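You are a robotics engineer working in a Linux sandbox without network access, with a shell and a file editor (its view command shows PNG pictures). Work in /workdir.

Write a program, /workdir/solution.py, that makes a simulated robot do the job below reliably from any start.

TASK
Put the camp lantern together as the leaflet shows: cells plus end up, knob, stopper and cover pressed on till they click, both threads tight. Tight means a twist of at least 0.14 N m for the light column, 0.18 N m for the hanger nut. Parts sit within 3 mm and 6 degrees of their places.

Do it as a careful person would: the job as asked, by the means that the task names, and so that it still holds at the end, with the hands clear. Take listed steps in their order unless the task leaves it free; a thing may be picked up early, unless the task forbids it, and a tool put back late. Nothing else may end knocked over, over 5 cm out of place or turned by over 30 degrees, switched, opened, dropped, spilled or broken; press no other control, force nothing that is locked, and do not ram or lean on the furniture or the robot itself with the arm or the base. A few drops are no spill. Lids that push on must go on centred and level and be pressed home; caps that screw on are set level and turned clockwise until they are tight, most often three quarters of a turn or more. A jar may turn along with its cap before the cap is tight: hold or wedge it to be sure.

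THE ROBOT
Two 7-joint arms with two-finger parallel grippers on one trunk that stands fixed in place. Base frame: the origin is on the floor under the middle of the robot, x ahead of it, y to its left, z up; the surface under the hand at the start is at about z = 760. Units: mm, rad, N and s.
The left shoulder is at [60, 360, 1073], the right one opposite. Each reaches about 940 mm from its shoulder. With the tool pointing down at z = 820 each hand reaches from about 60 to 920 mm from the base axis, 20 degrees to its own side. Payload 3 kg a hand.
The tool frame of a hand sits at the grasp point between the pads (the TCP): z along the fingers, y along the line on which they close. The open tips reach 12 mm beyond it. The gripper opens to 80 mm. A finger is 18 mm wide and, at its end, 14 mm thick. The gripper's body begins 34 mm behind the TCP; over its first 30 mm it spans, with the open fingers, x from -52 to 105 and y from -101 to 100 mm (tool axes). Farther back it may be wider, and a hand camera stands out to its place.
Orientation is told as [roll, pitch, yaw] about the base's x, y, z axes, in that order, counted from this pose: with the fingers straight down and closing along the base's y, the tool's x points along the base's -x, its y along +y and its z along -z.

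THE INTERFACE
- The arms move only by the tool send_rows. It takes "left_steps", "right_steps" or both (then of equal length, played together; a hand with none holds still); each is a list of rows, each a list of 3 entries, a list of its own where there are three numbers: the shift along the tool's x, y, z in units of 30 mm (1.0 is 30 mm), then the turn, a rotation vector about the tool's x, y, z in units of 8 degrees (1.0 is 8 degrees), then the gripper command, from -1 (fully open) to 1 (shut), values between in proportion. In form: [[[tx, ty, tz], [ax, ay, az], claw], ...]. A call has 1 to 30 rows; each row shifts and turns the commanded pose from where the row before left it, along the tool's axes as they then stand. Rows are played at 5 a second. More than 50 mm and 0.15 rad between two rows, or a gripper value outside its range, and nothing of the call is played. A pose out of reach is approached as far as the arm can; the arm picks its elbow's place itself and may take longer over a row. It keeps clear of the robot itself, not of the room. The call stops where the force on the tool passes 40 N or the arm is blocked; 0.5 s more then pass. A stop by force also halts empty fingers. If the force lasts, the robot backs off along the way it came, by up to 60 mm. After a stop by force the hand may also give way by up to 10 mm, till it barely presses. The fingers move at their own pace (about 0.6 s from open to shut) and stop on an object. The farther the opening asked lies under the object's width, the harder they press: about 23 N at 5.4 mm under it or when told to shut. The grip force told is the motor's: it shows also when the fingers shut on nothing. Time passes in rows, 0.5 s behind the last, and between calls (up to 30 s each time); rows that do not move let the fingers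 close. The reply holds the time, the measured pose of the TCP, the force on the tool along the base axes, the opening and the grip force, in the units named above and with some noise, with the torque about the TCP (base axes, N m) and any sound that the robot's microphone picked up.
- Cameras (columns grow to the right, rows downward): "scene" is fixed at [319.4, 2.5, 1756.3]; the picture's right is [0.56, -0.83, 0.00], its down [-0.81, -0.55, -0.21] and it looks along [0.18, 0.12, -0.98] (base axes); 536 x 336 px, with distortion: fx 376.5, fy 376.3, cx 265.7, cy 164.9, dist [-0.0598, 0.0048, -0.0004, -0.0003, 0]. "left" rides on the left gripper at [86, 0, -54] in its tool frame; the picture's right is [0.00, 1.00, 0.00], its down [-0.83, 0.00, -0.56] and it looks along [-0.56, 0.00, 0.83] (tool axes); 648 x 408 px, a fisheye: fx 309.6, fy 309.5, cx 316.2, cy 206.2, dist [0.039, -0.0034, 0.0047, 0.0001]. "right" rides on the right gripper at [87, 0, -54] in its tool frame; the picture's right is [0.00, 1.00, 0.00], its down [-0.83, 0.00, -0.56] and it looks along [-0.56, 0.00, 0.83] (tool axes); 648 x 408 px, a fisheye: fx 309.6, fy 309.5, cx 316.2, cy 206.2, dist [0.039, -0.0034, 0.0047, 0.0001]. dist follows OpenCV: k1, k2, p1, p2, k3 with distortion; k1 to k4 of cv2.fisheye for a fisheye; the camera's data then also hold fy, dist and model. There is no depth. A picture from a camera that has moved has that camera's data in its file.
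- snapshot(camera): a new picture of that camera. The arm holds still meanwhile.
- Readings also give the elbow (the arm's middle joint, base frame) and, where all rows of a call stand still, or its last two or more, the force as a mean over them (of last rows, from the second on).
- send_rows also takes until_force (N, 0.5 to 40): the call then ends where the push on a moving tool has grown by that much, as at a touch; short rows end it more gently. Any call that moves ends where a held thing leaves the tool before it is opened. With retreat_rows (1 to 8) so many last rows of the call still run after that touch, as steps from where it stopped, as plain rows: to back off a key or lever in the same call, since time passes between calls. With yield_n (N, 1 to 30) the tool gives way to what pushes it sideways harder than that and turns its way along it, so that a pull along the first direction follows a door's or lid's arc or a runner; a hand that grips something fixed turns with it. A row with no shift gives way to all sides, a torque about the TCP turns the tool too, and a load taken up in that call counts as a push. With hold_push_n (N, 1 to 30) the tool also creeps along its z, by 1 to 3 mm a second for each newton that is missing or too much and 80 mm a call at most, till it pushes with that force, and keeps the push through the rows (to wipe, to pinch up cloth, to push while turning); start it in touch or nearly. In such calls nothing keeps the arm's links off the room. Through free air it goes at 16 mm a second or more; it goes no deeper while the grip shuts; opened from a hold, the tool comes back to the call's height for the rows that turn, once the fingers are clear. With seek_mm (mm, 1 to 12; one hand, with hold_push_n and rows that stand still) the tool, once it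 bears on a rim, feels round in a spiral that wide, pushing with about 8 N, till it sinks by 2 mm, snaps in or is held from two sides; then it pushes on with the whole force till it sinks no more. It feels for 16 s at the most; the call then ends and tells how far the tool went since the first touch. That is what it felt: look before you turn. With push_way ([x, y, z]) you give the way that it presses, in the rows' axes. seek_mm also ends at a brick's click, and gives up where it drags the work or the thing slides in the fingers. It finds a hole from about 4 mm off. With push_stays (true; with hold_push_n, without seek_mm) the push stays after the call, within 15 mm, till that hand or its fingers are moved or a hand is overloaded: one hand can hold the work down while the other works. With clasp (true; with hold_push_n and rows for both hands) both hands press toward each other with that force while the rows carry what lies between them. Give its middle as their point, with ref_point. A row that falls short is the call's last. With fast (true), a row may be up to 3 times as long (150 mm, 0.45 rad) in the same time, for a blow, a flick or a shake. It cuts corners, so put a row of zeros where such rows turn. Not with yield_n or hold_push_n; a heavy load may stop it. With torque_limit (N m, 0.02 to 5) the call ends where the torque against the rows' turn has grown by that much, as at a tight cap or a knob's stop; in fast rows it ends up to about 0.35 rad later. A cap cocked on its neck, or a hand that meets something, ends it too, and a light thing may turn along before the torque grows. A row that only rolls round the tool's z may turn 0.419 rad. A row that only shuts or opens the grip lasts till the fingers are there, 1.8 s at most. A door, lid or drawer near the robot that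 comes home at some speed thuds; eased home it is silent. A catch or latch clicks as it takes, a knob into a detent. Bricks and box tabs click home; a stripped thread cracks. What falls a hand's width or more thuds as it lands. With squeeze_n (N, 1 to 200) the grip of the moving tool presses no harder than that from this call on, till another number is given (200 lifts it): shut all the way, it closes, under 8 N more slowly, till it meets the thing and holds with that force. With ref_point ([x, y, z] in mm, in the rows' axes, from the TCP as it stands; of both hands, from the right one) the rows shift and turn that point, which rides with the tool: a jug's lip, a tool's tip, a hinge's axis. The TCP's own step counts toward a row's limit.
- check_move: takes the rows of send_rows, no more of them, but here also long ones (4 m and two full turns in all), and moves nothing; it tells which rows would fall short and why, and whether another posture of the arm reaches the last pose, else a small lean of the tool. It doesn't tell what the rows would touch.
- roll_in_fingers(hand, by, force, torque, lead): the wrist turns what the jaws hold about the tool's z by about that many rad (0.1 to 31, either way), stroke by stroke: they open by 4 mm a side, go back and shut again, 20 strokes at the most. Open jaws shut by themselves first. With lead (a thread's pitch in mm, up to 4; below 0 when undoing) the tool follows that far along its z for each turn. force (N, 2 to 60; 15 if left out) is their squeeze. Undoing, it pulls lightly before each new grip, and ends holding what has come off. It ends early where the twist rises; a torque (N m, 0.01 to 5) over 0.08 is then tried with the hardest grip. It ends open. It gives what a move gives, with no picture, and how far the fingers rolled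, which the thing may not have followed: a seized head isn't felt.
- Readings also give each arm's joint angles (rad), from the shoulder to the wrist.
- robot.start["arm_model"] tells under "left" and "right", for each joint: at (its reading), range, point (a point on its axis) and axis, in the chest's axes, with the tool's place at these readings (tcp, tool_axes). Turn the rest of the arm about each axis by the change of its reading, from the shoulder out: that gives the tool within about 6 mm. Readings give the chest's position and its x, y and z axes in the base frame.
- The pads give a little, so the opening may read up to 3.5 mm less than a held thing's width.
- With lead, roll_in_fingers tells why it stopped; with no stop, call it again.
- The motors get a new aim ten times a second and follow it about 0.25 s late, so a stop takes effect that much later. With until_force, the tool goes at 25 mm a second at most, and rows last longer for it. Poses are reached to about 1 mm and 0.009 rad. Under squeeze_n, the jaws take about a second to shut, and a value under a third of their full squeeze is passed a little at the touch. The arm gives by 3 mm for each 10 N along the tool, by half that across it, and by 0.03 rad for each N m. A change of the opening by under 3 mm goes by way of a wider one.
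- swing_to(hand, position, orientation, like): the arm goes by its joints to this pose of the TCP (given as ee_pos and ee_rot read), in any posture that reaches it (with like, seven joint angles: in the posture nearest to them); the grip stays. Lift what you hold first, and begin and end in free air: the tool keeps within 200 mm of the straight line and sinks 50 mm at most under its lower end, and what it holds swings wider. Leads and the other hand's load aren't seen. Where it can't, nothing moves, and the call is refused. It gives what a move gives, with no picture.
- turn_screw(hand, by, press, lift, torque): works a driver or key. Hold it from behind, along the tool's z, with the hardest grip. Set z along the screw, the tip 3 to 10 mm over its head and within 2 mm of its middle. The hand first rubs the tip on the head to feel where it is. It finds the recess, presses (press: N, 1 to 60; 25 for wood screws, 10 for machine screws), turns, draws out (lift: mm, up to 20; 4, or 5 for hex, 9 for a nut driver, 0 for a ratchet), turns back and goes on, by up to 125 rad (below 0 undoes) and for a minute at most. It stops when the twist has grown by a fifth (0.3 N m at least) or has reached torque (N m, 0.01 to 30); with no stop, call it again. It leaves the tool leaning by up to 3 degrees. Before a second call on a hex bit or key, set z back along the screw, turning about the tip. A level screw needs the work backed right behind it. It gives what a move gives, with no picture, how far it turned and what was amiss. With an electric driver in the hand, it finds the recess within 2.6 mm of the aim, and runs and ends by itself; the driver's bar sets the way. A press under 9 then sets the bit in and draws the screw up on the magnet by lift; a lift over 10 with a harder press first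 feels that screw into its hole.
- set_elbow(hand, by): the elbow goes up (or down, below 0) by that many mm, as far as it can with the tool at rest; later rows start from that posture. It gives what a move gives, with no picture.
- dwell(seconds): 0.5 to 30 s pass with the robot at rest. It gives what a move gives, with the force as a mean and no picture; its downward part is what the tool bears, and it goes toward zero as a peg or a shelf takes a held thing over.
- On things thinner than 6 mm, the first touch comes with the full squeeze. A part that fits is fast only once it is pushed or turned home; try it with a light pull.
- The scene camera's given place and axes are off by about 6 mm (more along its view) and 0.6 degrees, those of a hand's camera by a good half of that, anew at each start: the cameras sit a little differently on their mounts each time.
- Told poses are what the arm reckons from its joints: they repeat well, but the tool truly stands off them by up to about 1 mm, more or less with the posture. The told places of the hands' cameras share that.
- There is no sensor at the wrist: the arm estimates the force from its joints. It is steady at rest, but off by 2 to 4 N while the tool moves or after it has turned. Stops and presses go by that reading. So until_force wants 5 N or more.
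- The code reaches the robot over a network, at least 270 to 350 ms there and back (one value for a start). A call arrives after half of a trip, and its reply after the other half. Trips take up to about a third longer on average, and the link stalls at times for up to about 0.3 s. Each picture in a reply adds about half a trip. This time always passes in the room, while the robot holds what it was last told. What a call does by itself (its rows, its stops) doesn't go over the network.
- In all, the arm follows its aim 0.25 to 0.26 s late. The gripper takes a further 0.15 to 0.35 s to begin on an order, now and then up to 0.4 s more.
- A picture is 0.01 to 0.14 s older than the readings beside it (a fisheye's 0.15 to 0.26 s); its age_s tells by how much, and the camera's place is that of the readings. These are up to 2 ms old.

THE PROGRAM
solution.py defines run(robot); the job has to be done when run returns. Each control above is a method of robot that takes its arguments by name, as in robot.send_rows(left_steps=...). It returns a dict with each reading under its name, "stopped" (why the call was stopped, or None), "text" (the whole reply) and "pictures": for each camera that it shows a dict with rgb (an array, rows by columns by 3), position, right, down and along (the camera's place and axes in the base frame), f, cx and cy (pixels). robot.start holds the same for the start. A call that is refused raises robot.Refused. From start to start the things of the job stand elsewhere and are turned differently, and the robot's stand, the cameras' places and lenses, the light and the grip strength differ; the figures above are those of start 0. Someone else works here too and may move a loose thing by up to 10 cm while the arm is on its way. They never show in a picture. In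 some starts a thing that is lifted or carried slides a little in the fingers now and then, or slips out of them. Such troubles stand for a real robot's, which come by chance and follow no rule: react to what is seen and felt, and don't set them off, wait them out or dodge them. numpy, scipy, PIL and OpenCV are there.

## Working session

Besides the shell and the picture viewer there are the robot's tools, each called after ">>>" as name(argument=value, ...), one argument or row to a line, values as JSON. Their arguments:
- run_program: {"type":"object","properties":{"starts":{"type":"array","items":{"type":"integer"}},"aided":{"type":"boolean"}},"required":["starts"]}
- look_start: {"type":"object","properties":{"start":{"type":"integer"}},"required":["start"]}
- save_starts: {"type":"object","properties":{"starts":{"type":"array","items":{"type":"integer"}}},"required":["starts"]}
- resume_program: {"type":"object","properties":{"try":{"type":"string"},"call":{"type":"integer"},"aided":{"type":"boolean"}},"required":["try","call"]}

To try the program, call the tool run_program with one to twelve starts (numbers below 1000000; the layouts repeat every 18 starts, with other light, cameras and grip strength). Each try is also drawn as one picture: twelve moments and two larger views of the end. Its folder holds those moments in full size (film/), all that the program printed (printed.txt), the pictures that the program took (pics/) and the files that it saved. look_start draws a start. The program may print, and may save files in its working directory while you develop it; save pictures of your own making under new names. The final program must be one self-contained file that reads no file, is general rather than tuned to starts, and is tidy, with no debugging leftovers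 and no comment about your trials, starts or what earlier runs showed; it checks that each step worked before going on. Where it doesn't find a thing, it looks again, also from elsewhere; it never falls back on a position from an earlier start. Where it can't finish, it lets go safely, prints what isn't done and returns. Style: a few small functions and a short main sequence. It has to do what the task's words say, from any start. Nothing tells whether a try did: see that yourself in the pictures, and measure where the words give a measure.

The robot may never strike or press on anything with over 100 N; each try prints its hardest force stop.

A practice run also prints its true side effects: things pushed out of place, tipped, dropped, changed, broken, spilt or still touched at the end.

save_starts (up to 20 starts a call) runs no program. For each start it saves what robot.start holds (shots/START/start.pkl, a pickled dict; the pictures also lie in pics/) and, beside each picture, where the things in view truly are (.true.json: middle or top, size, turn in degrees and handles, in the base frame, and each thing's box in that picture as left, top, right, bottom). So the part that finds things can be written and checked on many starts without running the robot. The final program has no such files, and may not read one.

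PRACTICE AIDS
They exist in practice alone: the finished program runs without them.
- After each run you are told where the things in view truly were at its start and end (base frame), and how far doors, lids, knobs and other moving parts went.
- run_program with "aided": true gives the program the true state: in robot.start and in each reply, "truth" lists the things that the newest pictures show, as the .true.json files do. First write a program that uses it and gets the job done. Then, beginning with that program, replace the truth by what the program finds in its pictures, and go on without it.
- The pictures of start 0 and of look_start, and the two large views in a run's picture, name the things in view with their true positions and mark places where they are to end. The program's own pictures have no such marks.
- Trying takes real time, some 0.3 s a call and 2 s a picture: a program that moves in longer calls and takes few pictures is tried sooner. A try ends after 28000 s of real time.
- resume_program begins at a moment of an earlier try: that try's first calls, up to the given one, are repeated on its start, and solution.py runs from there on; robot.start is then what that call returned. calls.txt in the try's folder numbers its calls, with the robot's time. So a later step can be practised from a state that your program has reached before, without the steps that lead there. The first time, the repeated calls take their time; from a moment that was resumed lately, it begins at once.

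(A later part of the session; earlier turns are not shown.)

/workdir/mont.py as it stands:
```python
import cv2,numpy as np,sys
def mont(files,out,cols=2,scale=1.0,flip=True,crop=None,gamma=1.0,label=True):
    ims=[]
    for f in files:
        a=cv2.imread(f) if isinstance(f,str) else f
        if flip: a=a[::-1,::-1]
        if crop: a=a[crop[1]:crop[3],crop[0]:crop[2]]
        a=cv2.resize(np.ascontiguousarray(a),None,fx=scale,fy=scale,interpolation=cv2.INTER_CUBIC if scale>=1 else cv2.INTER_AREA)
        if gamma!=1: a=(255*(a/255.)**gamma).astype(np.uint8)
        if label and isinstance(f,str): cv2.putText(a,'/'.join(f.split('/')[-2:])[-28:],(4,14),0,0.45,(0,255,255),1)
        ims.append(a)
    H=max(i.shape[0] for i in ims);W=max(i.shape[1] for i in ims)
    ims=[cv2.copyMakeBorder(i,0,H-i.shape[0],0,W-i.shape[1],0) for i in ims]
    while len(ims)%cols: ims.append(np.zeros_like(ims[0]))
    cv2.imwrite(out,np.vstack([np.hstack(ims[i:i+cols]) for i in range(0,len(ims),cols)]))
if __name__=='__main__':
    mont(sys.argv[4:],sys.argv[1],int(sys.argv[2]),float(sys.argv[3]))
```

```bash
cd /workdir; ls; wc -l src/*.py exp.py dev.py; cat src/a_head.py src/b_shapes.py
```

```text
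__pycache__
build.sh
dev.py
exp.py
lantern.py
lib0.py
m0left.pkl
m1.py
m2.py
m3.py
m4.py
m5.py
mont.py
pics
runs
shots
solution.py
src
start0
survey.txt
v
vis0.py
   77 src/a_head.py
  125 src/b_shapes.py
  135 src/c_view.py
   75 src/d_arm.py
   82 exp.py
   74 dev.py
  568 total
"""Put the camp lantern together as its leaflet shows.

The hand cameras find each part and fit a solid model to its edges. Grasps are chosen so
that the hand clears everything around, every part is measured again in the fingers above
its place, and every step is checked by feel and by sight before the next one begins.
Lengths are in mm, angles in degrees, poses are 4 x 4 matrices in the robot's base frame.
"""
from collections import namedtuple
from functools import lru_cache
from itertools import product

import cv2
import numpy as np
from numpy.linalg import inv, norm
from scipy import ndimage
from scipy.spatial.transform import Rotation


class Trouble(Exception):
    """A step did not work out."""


# ---------------------------------------------------------------- poses

UP = np.array([0.0, 0.0, 1.0])


def shift(x=0.0, y=0.0, z=0.0):
    pose = np.eye(4)
    pose[:3, 3] = x, y, z
    return pose


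def turn(x=0.0, y=0.0, z=0.0):
    """The pose that is turned by this rotation vector."""
    pose = np.eye(4)
    pose[:3, :3] = Rotation.from_rotvec([x, y, z], degrees=True).as_matrix()
    return pose


def nudge(step):
    """The pose for a step of three shifts and three turns."""
    return shift(*step[:3]) @ turn(*step[3:])


def step_of(pose):
    return np.r_[pose[:3, 3], Rotation.from_matrix(pose[:3, :3]).as_rotvec(degrees=True)]


def apply(pose, points):
    return np.asarray(points, float) @ pose[:3, :3].T + pose[:3, 3]


def place_of(pose):
    return pose[:3, 3].copy()


def unit(vectors):
    return vectors / (norm(vectors, axis=-1, keepdims=True) + 1e-9)


def bearing(vector):
    return np.degrees(np.arctan2(vector[1], vector[0]))


def wrap(angle, period=360.0):
    return (angle + period / 2) % period - period / 2


def lean_of(pose):
    """The angle between the z axis of a pose and the vertical."""
    return np.degrees(np.arccos(np.clip(pose[2, 2], -1, 1)))


FINGERS_DOWN = turn(y=180)


# ---------------------------------------------------------------- shapes

# An upright prism: middle x, y, half sides a, b, corner radius r, from z0 to z1, edges rounded by e.
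Solid = namedtuple("Solid", "x y a b r z0 z1 e")
# Solids, and rims: further outlines, such as those of holes, that lie in a top face.
Shape = namedtuple("Shape", "solids rims", defaults=[()])
CORNERS = ((1, 1), (-1, 1), (-1, -1), (1, -1))


def disc(r, z0, z1=None, x=0.0, y=0.0, e=0.0):
    return Solid(x, y, r, r, r, z0, z0 if z1 is None else z1, e)


def box(a, b, z0, z1=None, x=0.0, y=0.0, r=0.2, e=0.0):
    return Solid(x, y, a, b, r, z0, z0 if z1 is None else z1, e)


WELLS = [(21.0 * i, 21.0 * j) for i, j in CORNERS]
ROD_HOLES = [(33.0 * i, 33.0 * j) for i, j in CORNERS]
PIN, SLOT = (-22.0, -63.0), (22.0, -63.0)

SHAPES = {
    "base": Shape((box(46, 46, 0, 30, r=4), box(42.2, 42.2, 30, 38, r=2.3, e=1), box(42, 16, 0, 22, y=-62),
                   disc(2.6, 22, 31, *PIN)),
                  (*(disc(9.75, 38, 38, *at) for at in WELLS), box(6.4, 3.85, 22, 22, *SLOT))),
    "knob": Shape((disc(10, 0, 16, e=0.6),)),
    "stopper": Shape((box(5.8, 3.1, 0, 7.3), box(9.9, 7, 7.3, 21, r=2, e=1.6))),
    "cell": Shape((disc(9.1, 0, 65, e=1),), (disc(7.2, 65),)),
    "cover": Shape((box(46, 46, 0, 58, r=4.5, e=0.7), disc(24.5, 58, 71.8, e=1)),
                   (disc(9, 71.8), *(disc(5.2, 58, 58, *at) for at in ROD_HOLES))),
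    "column": Shape((disc(8, 0, 7.5), disc(13.3, 7.5, 22, e=1.5), disc(10, 22, 66), disc(3.8, 66, 93.5))),
    "globe": Shape((disc(28.5, 0, 74),), (disc(25.2, 74),)),
    "rod": Shape((disc(5, 0, 85, e=0.5),)),
    "roof": Shape((box(46, 46, 0, 12.7, r=4.3, e=0.3), disc(16.7, 12.7, 25, e=0.3)), (disc(4.4, 25),)),
    "nut": Shape((disc(14, 0, 15, e=0.9),)),
}


def gripper(opening):
    """The fingers and the body of a hand, in its tool frame."""
    half = opening / 2
    fingers = [solid for side in (-1, 1) for solid in (
        box(9.2, 7.5, -7, 12, y=side * (half + 7.5)),
        box(10, 6.5, -15, -7, y=side * (half + 14)),
        box(11, 8.5, -34, -15, y=side * (half + 18)))]
    return (*fingers, box(21, 103, -112, -34))


CAMERAS_AND_WRIST = (box(12, 16, -86, -45, x=-43), box(21, 13, -88, -49, x=92), box(30, 6, -104, -72, x=50),
                     disc(48, -260, -104))


@lru_cache(maxsize=None)
def outline(solid, gap):
    """Points about a gap apart round the cross-section of a solid, and their outward normals."""
    core = np.array(CORNERS + CORNERS[:1]) * [solid.a - solid.r, solid.b - solid.r]
    points, angles = [], []
    for k in range(4):
        count = round(solid.r * np.pi / 2 / min(gap, 0.3 * solid.r + 0.6))
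        angles += [90 * (k + (i + 0.5) / count) for i in range(count)]
        points += [core[k]] * count
        count = int(np.ceil(norm(core[k + 1] - core[k]) / gap))
        angles += [90 * (k + 1)] * count
        points += [core[k] + (core[k + 1] - core[k]) * (i + 0.5) / count for i in range(count)]
    normals = np.c_[np.cos(np.radians(angles)), np.sin(np.radians(angles)), np.zeros(len(angles))]
    return np.c_[np.array(points) + [solid.x, solid.y], normals[:, 2]] + solid.r * normals, normals


FACETS = np.r_[[[np.cos(a), np.sin(a), 0] for a in np.arange(12) * np.pi / 12], [UP]]


def screened(solids, eye, points, grow=0.0):
    """Which points lie behind one of the solids, as seen from the eye."""
    along = (points - eye) @ FACETS.T
    along[np.abs(along) < 1e-9] = 1e-9
    hidden = np.zeros(len(points), bool)
    for s in solids:
        half = np.abs(FACETS[:, :2]) @ [s.a - s.r, s.b - s.r] + s.r + grow
        half[-1] = (s.z1 - s.z0) / 2 + grow
        middle = FACETS @ ([s.x, s.y, (s.z0 + s.z1) / 2] - eye)
        near, far = (middle - half) / along, (middle + half) / along
        enter, leave = np.minimum(near, far).max(1), np.maximum(near, far).min(1)
        hidden |= (enter < leave) & (enter < 1) & (leave > 0)
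    return hidden


def edges(shape, eye, gap=2.0):
    """Points on those edges of a shape that face the eye, and the way each edge runs."""
    points, ways = [], []
    for solid in shape.solids + shape.rims:
        ring, normals = outline(solid, gap)
        for z, side in {solid.z0: -1, solid.z1: 1}.items():
            sight = eye - ring - z * UP
            out, over = (sight * normals).sum(1), side * sight[:, 2]
            slant = np.where(out * over < 0, np.arctan2(abs(out), abs(over)), np.pi / 4)[:, None]
            inset = (1 - np.cos(slant)) * normals + (1 - np.sin(slant)) * side * UP
            facing = (out > 0) | (over > 0)
            points.append((ring + z * UP - solid.e * inset)[facing])
            ways.append(np.cross(UP, normals)[facing])
        heights = np.arange(solid.z0 + gap / 2, solid.z1, gap)
        core = np.array(CORNERS) * [solid.a - solid.r, solid.b - solid.r] + [solid.x, solid.y]
        to_core = (core - eye[:2]) @ [1, 1j]
        for side in (-1, 1) if len(heights) and abs(to_core).min() > solid.r * 1.2 else ():
            graze = to_core * np.exp(1j * side * np.arcsin(solid.r / abs(to_core)))
            k = np.argmax(side * np.angle(graze / to_core.mean()))
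            touch = side * 1j * solid.r * graze[k] / abs(graze[k])
            points.append(np.r_[core[k] + [touch.real, touch.imag], 0] + heights[:, None] * UP)
            ways.append(np.tile(UP, (len(heights), 1)))
    points, ways = np.vstack(points), np.vstack(ways)
    seen = ~screened(shape.solids, eye, points, -0.4 - max(solid.e for solid in shape.solids) / 2)
    return points[seen], ways[seen]


def depth_in(solids, points):
    """How deep points lie in the solids; outside of them, minus their distance."""
    depth = np.full(points.shape[:-1], -np.inf)
    for s in solids:
        dx, dy = np.abs(points[..., 0] - s.x) - s.a + s.r, np.abs(points[..., 1] - s.y) - s.b + s.r
        side = np.hypot(np.maximum(dx, 0), np.maximum(dy, 0)) + np.minimum(np.maximum(dx, dy), 0) - s.r
        top = np.maximum(s.z0 - points[..., 2], points[..., 2] - s.z1)
        outside = np.hypot(np.maximum(side, 0), np.maximum(top, 0)) + np.minimum(np.maximum(side, top), 0)
        depth = np.maximum(depth, -outside)
    return depth
```

```bash
cd /workdir; cat src/c_view.py src/d_arm.py
```

```text
# ---------------------------------------------------------------- pictures and model fitting

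class View:
    """A hand camera's picture. `mount` corrects the told pose of the camera; `screens` are
    pairs of solids and their pose, the things in the hand's own way."""

    def __init__(self, picture, mount, screens):
        self.rgb = picture["rgb"].astype(np.float32)
        axes = np.transpose([picture["right"], picture["down"], picture["along"]])
        self.told = shift(*picture["position"]) @ turn(*Rotation.from_matrix(axes).as_rotvec(degrees=True))
        self.focal, self.centre = np.array([picture["f"], picture["fy"]]), np.array([picture["cx"], picture["cy"]])
        self.lens = np.r_[picture["dist"][3::-1], 1.0]
        self.mount, self.screens = mount, screens

    @property
    def pose(self):
        return self.told @ self.mount

    def pixels(self, local):
        """Where points given in the camera's own frame show."""
        radius = np.hypot(local[..., 0], local[..., 1]) + 1e-9
        angle = np.arctan2(radius, local[..., 2])
        return local[..., :2] * (angle * np.polyval(self.lens, angle ** 2) / radius)[..., None] * self.focal + self.centre

    def project(self, points):
        return self.pixels(apply(inv(self.pose), points))

    def inside(self, pixels, border=4):
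        within = (pixels > border) & (pixels < np.array(self.rgb.shape[1::-1]) - border)
        return within.all(-1) & (norm((pixels - self.centre) / self.focal, axis=-1) < 1.05)

    def shows(self, points, screens=()):
        seen = self.inside(self.project(points))
        for solids, pose in (*self.screens, *screens):
            back = inv(pose)
            seen[seen] = ~screened(solids, apply(back, place_of(self.pose)), apply(back, points[seen]), 1.0)
        return seen


def sample(image, pixels):
    """An image's values at a 2-D array of pixel positions."""
    return cv2.remap(image, pixels.astype(np.float32), None, cv2.INTER_LINEAR, borderMode=cv2.BORDER_REPLICATE)


# Edge points of a model, their pixels, the normals there and the edge strength along these.
Marks = namedtuple("Marks", "view points pixels normals offsets strength")
Fit = namedtuple("Fit", "pose support count")


def mark_edges(view, shape, pose, reach, screens=()):
    """Read the picture across each visible edge of a shape, up to `reach` pixels to either side."""
    points, ways = edges(shape, apply(inv(pose), place_of(view.pose)))
    pixels = view.project(apply(pose, points))
    runs = view.project(apply(pose, points + 0.1 * ways)) - pixels
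    seen = view.shows(apply(pose, points), screens) & (norm(runs, axis=1) > 0.02)
    points, pixels, runs = points[seen], pixels[seen], unit(runs[seen])
    normals = runs[:, ::-1] * [1, -1]
    offsets = np.arange(-np.ceil(reach) - 1, np.ceil(reach) + 1.1, 0.5)
    if not seen.any():
        return Marks(view, points, pixels, normals, offsets[1:-1], np.zeros((0, len(offsets) - 2)))
    lines = pixels[:, None] + normals[:, None] * offsets[:, None]
    colours = sum(sample(view.rgb, lines + side * runs[:, None]) for side in (-1, 0, 1)) / 3
    slopes = ndimage.gaussian_filter1d(colours[:, 2:] - colours[:, :-2], 1.0, axis=1)
    return Marks(view, points, pixels, normals, offsets[1:-1], norm(slopes, axis=2))


def nearest_edges(marks, reach):
    """Offset and weight of the likeliest edge along each normal."""
    g = marks.strength
    peaks = (g[:, 1:-1] >= g[:, 2:]) & (g[:, 1:-1] > g[:, :-2])
    appeal = peaks * np.sqrt(g[:, 1:-1]) * np.exp(-0.5 * (marks.offsets[1:-1] / (0.7 * reach)) ** 2)
    rows, best = np.arange(len(g)), appeal.argmax(1) + 1
    before, top, after = g[rows, best - 1], g[rows, best], g[rows, best + 1]
    offset = marks.offsets[best] + np.clip(0.25 * (before - after) / np.minimum(before - 2 * top + after, -1e-6), -1, 1)
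    return offset, peaks.any(1) * top ** 2 / (top ** 2 + 7.0 ** 2)


def drift(marks, pose, axes):
    """How far each mark moves along its normal for a small step of the shape in these axes."""
    steps = [axes @ nudge(0.05 * step) @ inv(axes) @ pose for step in np.eye(6)]
    moved = marks.view.project(np.array([apply(step, marks.points) for step in steps]))
    return ((moved - marks.pixels) * marks.normals).sum(-1).T / 0.05


def search(shape, pose, views, axes, steps, screens=()):
    """Of the given small steps, take the one that lays the shape's edges best on those seen."""
    score, count = np.zeros(len(steps)), 0
    for view in views:
        scale = view.focal[0] / norm(place_of(view.pose) - place_of(axes))
        marks = mark_edges(view, shape, pose, 1.6 * scale * np.abs(steps[:, :3]).max() + 8, screens)
        gain = marks.strength / (marks.strength + 12)
        gain = ndimage.maximum_filter1d(gain, 3, axis=1) - ndimage.uniform_filter1d(gain, 25, axis=1)
        index = np.rint(2 * (drift(marks, pose, axes) @ steps.T - marks.offsets[0])).astype(int)
        score += np.take_along_axis(gain, index.clip(0, gain.shape[1] - 1), 1).sum(0)
        count += len(gain)
    return axes @ nudge(steps[score.argmax()]) @ inv(axes) @ pose, score.max() / max(count, 1)


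def grid(*spans, pitch=1.0):
    """All steps within these spans of the six degrees of freedom."""
    return np.array(list(product(*(np.arange(-(s // pitch), s // pitch + 1) * pitch for s in spans))))


def refine(shape, pose, views, axes, spread, screens=(), expected=None):
    """Fit the pose to the edges nearby. `spread` tells, in `axes`, how far it may differ from the expected."""
    expected = pose if expected is None else expected
    stiffness = np.diag(1 / np.square(spread, dtype=float))
    for reach in (4, 3, 2, 2):
        marks = [mark_edges(view, shape, pose, reach, screens) for view in views]
        slope = np.vstack([drift(m, pose, axes) for m in marks])
        offset, weight = np.hstack([nearest_edges(m, reach) for m in marks])
        away, step = step_of(inv(axes) @ pose @ inv(expected) @ axes), np.zeros(6)
        for _ in range(5):
            trust = 0.5 * weight / (1 + ((offset - slope @ step) / (0.3 * reach)) ** 2)
            step = np.linalg.solve(slope.T * trust @ slope + stiffness, slope.T * trust @ offset - stiffness @ away)
        pose = axes @ nudge(step) @ inv(axes) @ pose
    return Fit(pose, np.sum(weight * (np.abs(offset - slope @ step) < 1.2)) / max(len(weight), 1), len(weight))


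def fit_mount(shape, pose, views):
    """Adjust the mount that these views of one thing share, along with the thing's pose."""
    mount, stiffness = views[0].mount, np.diag(1 / np.square([4, 4, 4, 0.5, 0.5, 0.5] + [1e3] * 6))
    for reach in (6, 4, 3, 2, 2):
        marks = [mark_edges(view, shape, pose, reach) for view in views]
        slope = np.vstack([np.c_[-drift(m, pose, m.view.pose), drift(m, pose, pose)] for m in marks])
        offset, weight = np.hstack([nearest_edges(m, reach) for m in marks])
        away, step = np.r_[step_of(mount), np.zeros(6)], np.zeros(12)
        for _ in range(6):
            trust = 0.2 * weight / (1 + ((offset - slope @ step) / (0.3 * reach)) ** 2)
            step = np.linalg.solve(slope.T * trust @ slope + stiffness, slope.T * trust @ offset - stiffness @ away)
        mount[:] = mount @ nudge(step[:6])
        pose = pose @ nudge(step[6:])
    return Fit(pose, np.sum(weight * (np.abs(offset - slope @ step) < 1.2)) / max(len(weight), 1), len(weight))


# ---------------------------------------------------------------- the arms

class Arm:
    """An arm with its hand and its camera."""

    def __init__(self, robot, side):
        self.robot, self.side, self.sign = robot, side, {"left": 1, "right": -1}[side]
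        self.shoulder = np.array([60.0, 360.0 * self.sign, 1073.0])
        self.mount, self.claw = np.eye(4), -1.0
        self.note(robot.start)

    def note(self, reply):
        def reading(name):
            return reply[f"{self.side}_{name}"]
        angles = Rotation.from_euler("xyz", reading("ee_rot")).as_rotvec(degrees=True)
        self.pose = shift(*reading("ee_pos")) @ turn(*angles) @ FINGERS_DOWN
        self.width, self.force = reading("width"), np.array(reading("ft_force"))
        self.stopped, self.text = reply["stopped"], reply["text"]

    def easy_heading(self, place):
        """The heading of the tool at which the wrist is in the middle of its range."""
        return bearing(place - self.shoulder) - 45 * self.sign

    def split(self, pose):
        """A pose as six numbers that can be blended: place, lean, and heading within the wrist's range."""
        lean = unit(np.cross(-UP, pose[:3, 2])) * lean_of(pose @ FINGERS_DOWN)
        heading, easy = bearing((turn(*-lean) @ pose @ FINGERS_DOWN)[:2, 0]), self.easy_heading(place_of(pose))
        return np.r_[place_of(pose), lean[:2], easy + wrap(heading - easy)]

    def strain(self, pose):
        """How near a pose is to the limits of arm and wrist: 0 is easy, 1 is out of reach."""
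        x, y, z = apply(inv(pose), self.shoulder)
        stretch = np.hypot(np.hypot(x, y) - 88, z + 207)
        roll = abs(self.split(pose)[5] - self.easy_heading(place_of(pose)))
        return max((stretch - 600) / 112, (roll - 90) / 60, 0)

    def rows(self, goals, stride):
        rows, here = [], self.pose
        for goal in goals:
            start, way = self.split(here), self.split(goal) - self.split(here)
            count = int(max(norm(way[:3]) / stride, (norm(way[3:5]) + abs(way[5])) / 8.4)) + 1
            for blend in start + np.outer(np.arange(1, count + 1) / count, way):
                there = shift(*blend[:3]) @ turn(*blend[3:5]) @ turn(z=blend[5]) @ FINGERS_DOWN
                step, here = step_of(inv(here) @ there), there
                rows.append([(step[:3] / 30).tolist(), (step[3:] / 8).tolist(), self.claw])
        return rows

    def play(self, rows, **options):
        """Play rows, in as many calls as it takes. False if they were stopped."""
        for first in range(0, len(rows), 30):
            self.note(self.robot.send_rows(**{self.side + "_steps": rows[first:first + 30]}, **options))
            if self.stopped or "out of reach" in self.text:
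                return False
        return True

    def move(self, *goals, stride=48.0, **options):
        return self.play(self.rows(goals, stride), **options)

    def stand(self, count=1, **options):
        return self.play([[[0, 0, 0], [0, 0, 0], self.claw]] * count, **options)

    def open(self, width):
        self.claw = 1 - min(width, 80) / 40
        self.stand()

    def look(self):
        picture = self.robot.snapshot(camera=self.side)["pictures"][self.side]
        return View(picture, self.mount, [(gripper(self.width), self.pose)])


def sight(point, heading, pitch, distance):
    """The pose of the tool from which its camera looks at a point."""
    return shift(*point) @ turn(z=heading) @ turn(y=pitch) @ FINGERS_DOWN @ shift(0.56 * distance - 86, 0, 54 - 0.83 * distance)
```

```bash
cd /workdir; cat exp.py dev.py solution.py; ls runs
```

```text
import sys,pickle; sys.path.insert(0,'/workdir')
from lantern import *
np.set_printoptions(suppress=True,precision=2,linewidth=200)
NAMES={'lantern base':'base','purple cell':'cell','frosted globe':'globe','guard rod':'rod','lantern roof':'roof','dimmer knob':'knob','port stopper':'stopper','battery cover':'cover','light column':'column','hanger nut':'nut'}
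def pp(T): return f'{np.round(T[:3,3],1)} yaw {bearing(T[:2,0]):.1f} lean {lean_of(T):.1f}'
def truth(robot,cam='scene'):
    out={}
    for t in robot.snapshot(camera=cam)['truth']:
        if t['name'] not in NAMES: continue
        T=shift(*t['centre'][:2],t['foot_top_z'][0])@turn(z=t['yaw'])
        if t['name']=='lantern base': T=T@shift(y=16)
        out.setdefault(NAMES[t['name']],[]).append(T)
    return out
def show(a,tag):
    ex=[l for l in a.text.split('\n') if not l.startswith(('left_','right_','chest','time','left joints','right joints'))]
    ex=[l for l in ex if not l.startswith('stops so far')];print('  ',tag,[l for l in a.text.split('\n') if l.startswith('time')][0],pp(a.pose@FINGERS_DOWN),'F',a.force,'w',a.width,ex)
GRIP={'knob':(14,20),'stopper':(21,20),'cell':(58,18),'cover':(72,49),'column':(63,20),'globe':(72,57),'rod':(79,10),'roof':(26.5,33),'nut':(14,28)}
N=[0]
def look(a,tag):
    v=a.look();N[0]+=1
    pickle.dump((v.rgb.astype(np.uint8),v.told,v.focal,v.centre,v.lens,a.mount.copy(),a.pose,a.width),open(f'v{N[0]:03d}_{tag}.pkl','wb'));return v
def travel(a,goal,z=960):
    up=lambda p: shift(z=max(0,z-p[2,3]))@p
    a.move(up(a.pose),up(goal),goal)
def calibrate(a,name,T):
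    c=apply(T,[0,0,SHAPES[name].solids[0].z1]);e=a.easy_heading(c);vs=[]
    for h,p in ((100,0),(35,25),(-30,-5),(-100,15)):
        while a.strain(sight(c,e+h*a.sign,p,190))>.9: p-=5
        a.move(sight(c,e+h*a.sign,p,190));vs.append(look(a,'cal'));show(a,'cal')
    for v in vs[:1]: T,_=search(SHAPES[name],T,vs,T,grid(4,4,3,0,0,2))
    f=fit_mount(SHAPES[name],T,vs);print('mount',a.side,step_of(a.mount),pp(f.pose),f.support)
def pick(a,name,T,heading,z=960):
    S=SHAPES[name];h,w=GRIP[name];top=max(s.z1 for s in S.solids)+(19 if name=='nut' else 0)
    G=lambda T: shift(*apply(T,[0,0,h]))@turn(z=heading(T))@FINGERS_DOWN
    a.claw=-1
    travel(a,shift(z=110)@G(T),z);v1=look(a,name+'1')
    T,_=search(S,T,[v1],T,grid(4,4,0,0,0,0 if name not in('cover','roof','stopper') else 3))
    T=refine(S,T,[v1],T,[5,5,1,1,1,5]).pose
    a.claw=1-min(w+14,80)/40
    a.move(shift(z=max(top-h,0)+24)@G(T));v2=look(a,name+'2')
    f=refine(S,T,[v1,v2],T,[5,5,1,1,1,5]);T=f.pose;print(name,'at',pp(T),f.support)
    a.move(G(T),stride=10,until_force=15);show(a,'at grip')
    a.claw=1;a.stand();show(a,'shut');held=inv(a.pose)@T
    held[1,3]=0
    a.move(shift(z=30)@a.pose,stride=15)
    return held
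def hover(a,name,held,L,lantern,target,z=960,off=0):
    """target(L): pose of the part just above its rim"""
    goal=lambda: target(L)@inv(held)
    travel(a,shift(z=15)@goal()@shift(x=-off),z);v=look(a,name+'H');show(a,'hover')
    S=SHAPES[name];P=a.pose@held
    f=refine(S,P,[v],a.pose,[1,.3,.7,.3,2,.3]);print('held',step_of(inv(a.pose)@f.pose@inv(held)),f.support,f.count);held=inv(a.pose)@f.pose
    g=refine(lantern,L,[v],L,[3,3,.3,.1,.1,3],[(S.solids,f.pose)]);print('lantern',pp(g.pose),step_of(inv(L)@g.pose),g.support,g.count);L=g.pose
    a.move(shift(z=3)@goal(),stride=10);show(a,'near')
    for k in range(3):
        e=step_of(inv(target(L))@a.pose@held);print('     off',e)
        if norm(e[:2])<.3 or k==2: break
        a.move(shift(z=2-k)@goal())
    return held,L
def rel(a,held,L): return step_of(inv(L)@a.pose@held)
_note=Arm.note
def note(self,reply):
    _note(self,reply)
    for l in reply['text'].split('\n'):
        if l.startswith('heard'): print('      ***',reply['time'],l,[k for k in reply if not k.startswith(('left','right','chest'))] if not hasattr(Arm,'said') else '');Arm.said=1
Arm.note=note
def tr(robot,cam,names):
    print('      ',[(t['name'],t['centre'],t['yaw'],t['tilt'],t['foot_top_z']) for t in robot.snapshot(camera=cam)['truth'] if any(n in t['name'] for n in names)])
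def dz(a,d,n=1,**k):
    r=a.play([[[0,0,d/30/n],[0,0,0],a.claw]]*n,**k);print('     dz',d,a.pose[:3,3],a.force,a.stopped or '');return r
def joined(*placed):
    S,Rm=[],[]
    for name,(x,y,z) in placed:
        mv=lambda s:s._replace(x=s.x+x,y=s.y+y,z0=s.z0+z,z1=s.z1+z)
        S+=map(mv,SHAPES[name].solids);Rm+=map(mv,SHAPES[name].rims)
    return Shape(tuple(S),tuple(Rm))
def spin_for(held,L,want,period=None):
    s=wrap(want-bearing((inv(held)@FINGERS_DOWN)[:2,0])-bearing(L[:2,0]))
    return s if period is None else round(s/period)*period
def sink(a,held,L,depth,F=8,stride=5):
    a.move(shift(z=-depth)@a.pose,stride=stride,until_force=F);show(a,'sink');print('      rel',rel(a,held,L))
def extra(r): return [l for l in r['text'].split('\n') if not l.startswith(('left_','right_','chest','left joints','right joints'))]
import pickle,sys
from lantern import *
import lantern as L
from mont import mont
np.set_printoptions(suppress=True,precision=2,linewidth=200)
def tool_of(d,h):
    T=shift(*d[h+'_ee_pos']);T[:3,:3]=Rotation.from_euler('xyz',d[h+'_ee_rot']).as_matrix()@FINGERS_DOWN[:3,:3];return T
def load(f,mount=None):
    d=pickle.load(open(f,'rb'));h,p=list(d['pictures'].items())[0]
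    v=View(p,np.eye(4) if mount is None else mount,[(gripper(d[h+'_width']),tool_of(d,h))]);v.d=d;v.tool=tool_of(d,h);return v
def overlay(v,items,zoom=3,size=200,gamma=.75,centre=None):
    ms=[mark_edges(v,s,T,2) for s,T in items]
    c=np.vstack([m.pixels for m in ms]) if centre is None else np.array([centre])
    c=(c.min(0)+c.max(0))/2 if len(c) else v.centre
    o=c-size/2
    im=cv2.warpAffine(v.rgb,np.array([[zoom,0,-o[0]*zoom],[0,zoom,-o[1]*zoom]],float),(int(size*zoom),int(size*zoom)),flags=cv2.INTER_CUBIC)
    im=np.ascontiguousarray((255*(im.clip(0,255)/255)**gamma).astype(np.uint8)[...,::-1])
    for m in ms:
        if not len(m.points): continue
        off,w=nearest_edges(m,2)
        for p,a,b in zip(m.pixels,off,w):
            cv2.circle(im,tuple(np.rint((p-o)*zoom).astype(int)),1,(0,255,0) if abs(a)<.7 and b>.4 else (0,0,255),-1)
    return im
def pp(T): return f'{np.round(T[:3,3],1)} yaw {bearing(T[:2,0]):.1f} lean {lean_of(T):.1f}'
def tune(name,shape,pose,views,dims):
    """dims: list of (label, fn(shape,delta)->shape); prints best delta"""
    out=[]
    for lab,fn in dims:
        ds=np.arange(-3,3.01,.25);sc=[]
        for d in ds:
            s=0
            for v in views:
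                m=mark_edges(v,fn(shape,d),pose,1)
                if len(m.points):
                    g=m.strength[:,len(m.offsets)//2];s+=(g/(g+25)).sum()/len(g)
            sc.append(s)
        sc=np.array(sc);out.append('%s %+.2f (%.3f)'%(lab,ds[sc.argmax()],(sc.max()-np.median(sc))/len(views)))
    print('  ',name,'; '.join(out))
def ed(*mods):
    def fn(shape,d):
        S=[list(shape.solids),list(shape.rims)]
        for grp,i,fields in mods:
            s=S[grp][i];S[grp][i]=s._replace(**{f:getattr(s,f)+d for f in fields.split()})
        return Shape(tuple(S[0]),tuple(S[1]))
    return fn
from scipy.spatial import cKDTree
def fitdims(make,p0,sets,free_mount=False,prior=2.0,iters=6):
    """sets: list of [pose, views, spread]; make(**p)->Shape"""
    p=dict(p0);keys=list(p)
    for it in range(iters):
        S=make(**p);rows=[];n=len(keys)+6*len(sets);reach=3 if it<2 else 2
        for k,(T,vs,sp) in enumerate(sets):
            for v in vs:
                m=mark_edges(v,S,T,reach)
                if not len(m.points): continue
                J=np.zeros((len(m.points),n));J[:,len(keys)+6*k:len(keys)+6*k+6]=drift(m,T,T);eye=apply(inv(T),place_of(v.pose))
                for j,key in enumerate(keys):
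                    q=dict(p);q[key]+=.05;P,W=edges(make(**q),eye);d,i=cKDTree(np.c_[P,abs(W)*3]).query(np.c_[m.points,abs(edges(S,eye)[1][cKDTree(edges(S,eye)[0]).query(m.points)[1]])*3])
                    J[:,j]=np.where(d<.12,((v.project(apply(T,P[i]))-m.pixels)*m.normals).sum(1)/.05,0)
                rows.append((J,*nearest_edges(m,reach)))
        J=np.vstack([r[0] for r in rows]);o=np.hstack([r[1] for r in rows]);w=np.hstack([r[2] for r in rows])
        K=np.diag(1/np.square([prior]*len(keys)+[x for s in sets for x in s[2]]));st=np.zeros(n)
        away=np.r_[[p[k]-p0[k] for k in keys],np.zeros(n-len(keys))]
        for _ in range(6):
            t=.5*w/(1+((o-J@st)/.5)**2);A=J.T*t@J+K;st=np.linalg.solve(A,J.T*t@o-K@away)
        for j,key in enumerate(keys): p[key]+=st[j]
        for k,s in enumerate(sets): s[0]=s[0]@nudge(st[len(keys)+6*k:][:6])
    sd=np.sqrt(np.diag(np.linalg.inv(A)))
    print('  ',' '.join(f'{k}={p[k]:.2f}({sd[j]:.1f})' for j,k in enumerate(keys)),'| med res %.2f'%np.median(abs(o-J@st)[w>.5]),[pp(s[0]) for s in sets][:2])
    return make(**p)
def loadv(f):
    rgb,told,focal,centre,lens,mount,pose,width=pickle.load(open(f,'rb'))[:8]
    v=View.__new__(View);v.rgb=rgb.astype(np.float32);v.told=told;v.focal=focal;v.centre=centre;v.lens=lens;v.mount=mount;v.screens=[(gripper(width),pose)];v.tool=pose;return v
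def bgr(v): return np.ascontiguousarray(v.rgb.astype(np.uint8)[...,::-1])
import sys; sys.path.insert(0,'/workdir')
from exp import *
def run(robot):
    a=Arm(robot,'left');a.mount[:]=nudge([1.88,-1.18,-0.36,0.07,0.09,-0.06]);a.claw=1-31/40
    home=a.pose@turn(z=-110)@shift(z=-2)
    def tq(tag,r): print(tag,round(bearing((a.pose@FINGERS_DOWN)[:2,0]),1),a.pose[2,3],r['left_ft_torque'],r['left_ft_force'],r['left_finger_force'],r['left_width'],(r['stopped'] or '')[:70],end=' ');tr(robot,'left',('base','column'))
    def go(rows,tag=None,**k):
        r=robot.send_rows(left_steps=rows,**k);a.note(r)
        if tag: tq(tag,r)
    still=lambda c,n=1:[[[0,0,0],[0,0,0],c]]*n
    a.move(home)
    go(still(1),squeeze_n=200);go([[[0,0,0],[0,0,-20/8],1]]*3,'back')
    for N in (2,4,7,11,16,23):
        a.open(30);a.move(home);go(still(1,6),squeeze_n=N);go([[[0,0,0],[0,0,10/8],1]]*(10 if N<5 else 5),f'N={N}')
    for N in (7,16):
        a.open(30);a.move(home@shift(z=-3));go(still(1,6),f'axial {N}',squeeze_n=N)
        for k in range(7):
            go([[[0,0,(2 if N==7 else 3)/30],[0,0,0],1]]);print('   ',a.pose[2,3],a.force)
    a.open(30);a.move(home);go(still(1,6),'full',squeeze_n=200)
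    go(still(1,8),hold_push_n=15);go([[[0,0,0],[0,0,5/8],1]]*10,'pressed turn',hold_push_n=15)
    a.open(30);a.move(home);go(still(1,6),'full')
    for k in range(8):
        go([[[0,0,-2.5/30],[0,0,0],1]]);print('   ',a.pose[2,3],a.force)
    go(still(1,3),'lifted')
002_start1
003_start0
004_start0
005_start0
006_start4
007_start0
008_start16
009_start1
010_start1
011_start1
012_start1
013_start1
014_start1
015_start1
016_start1
017_start1
018_start1
```

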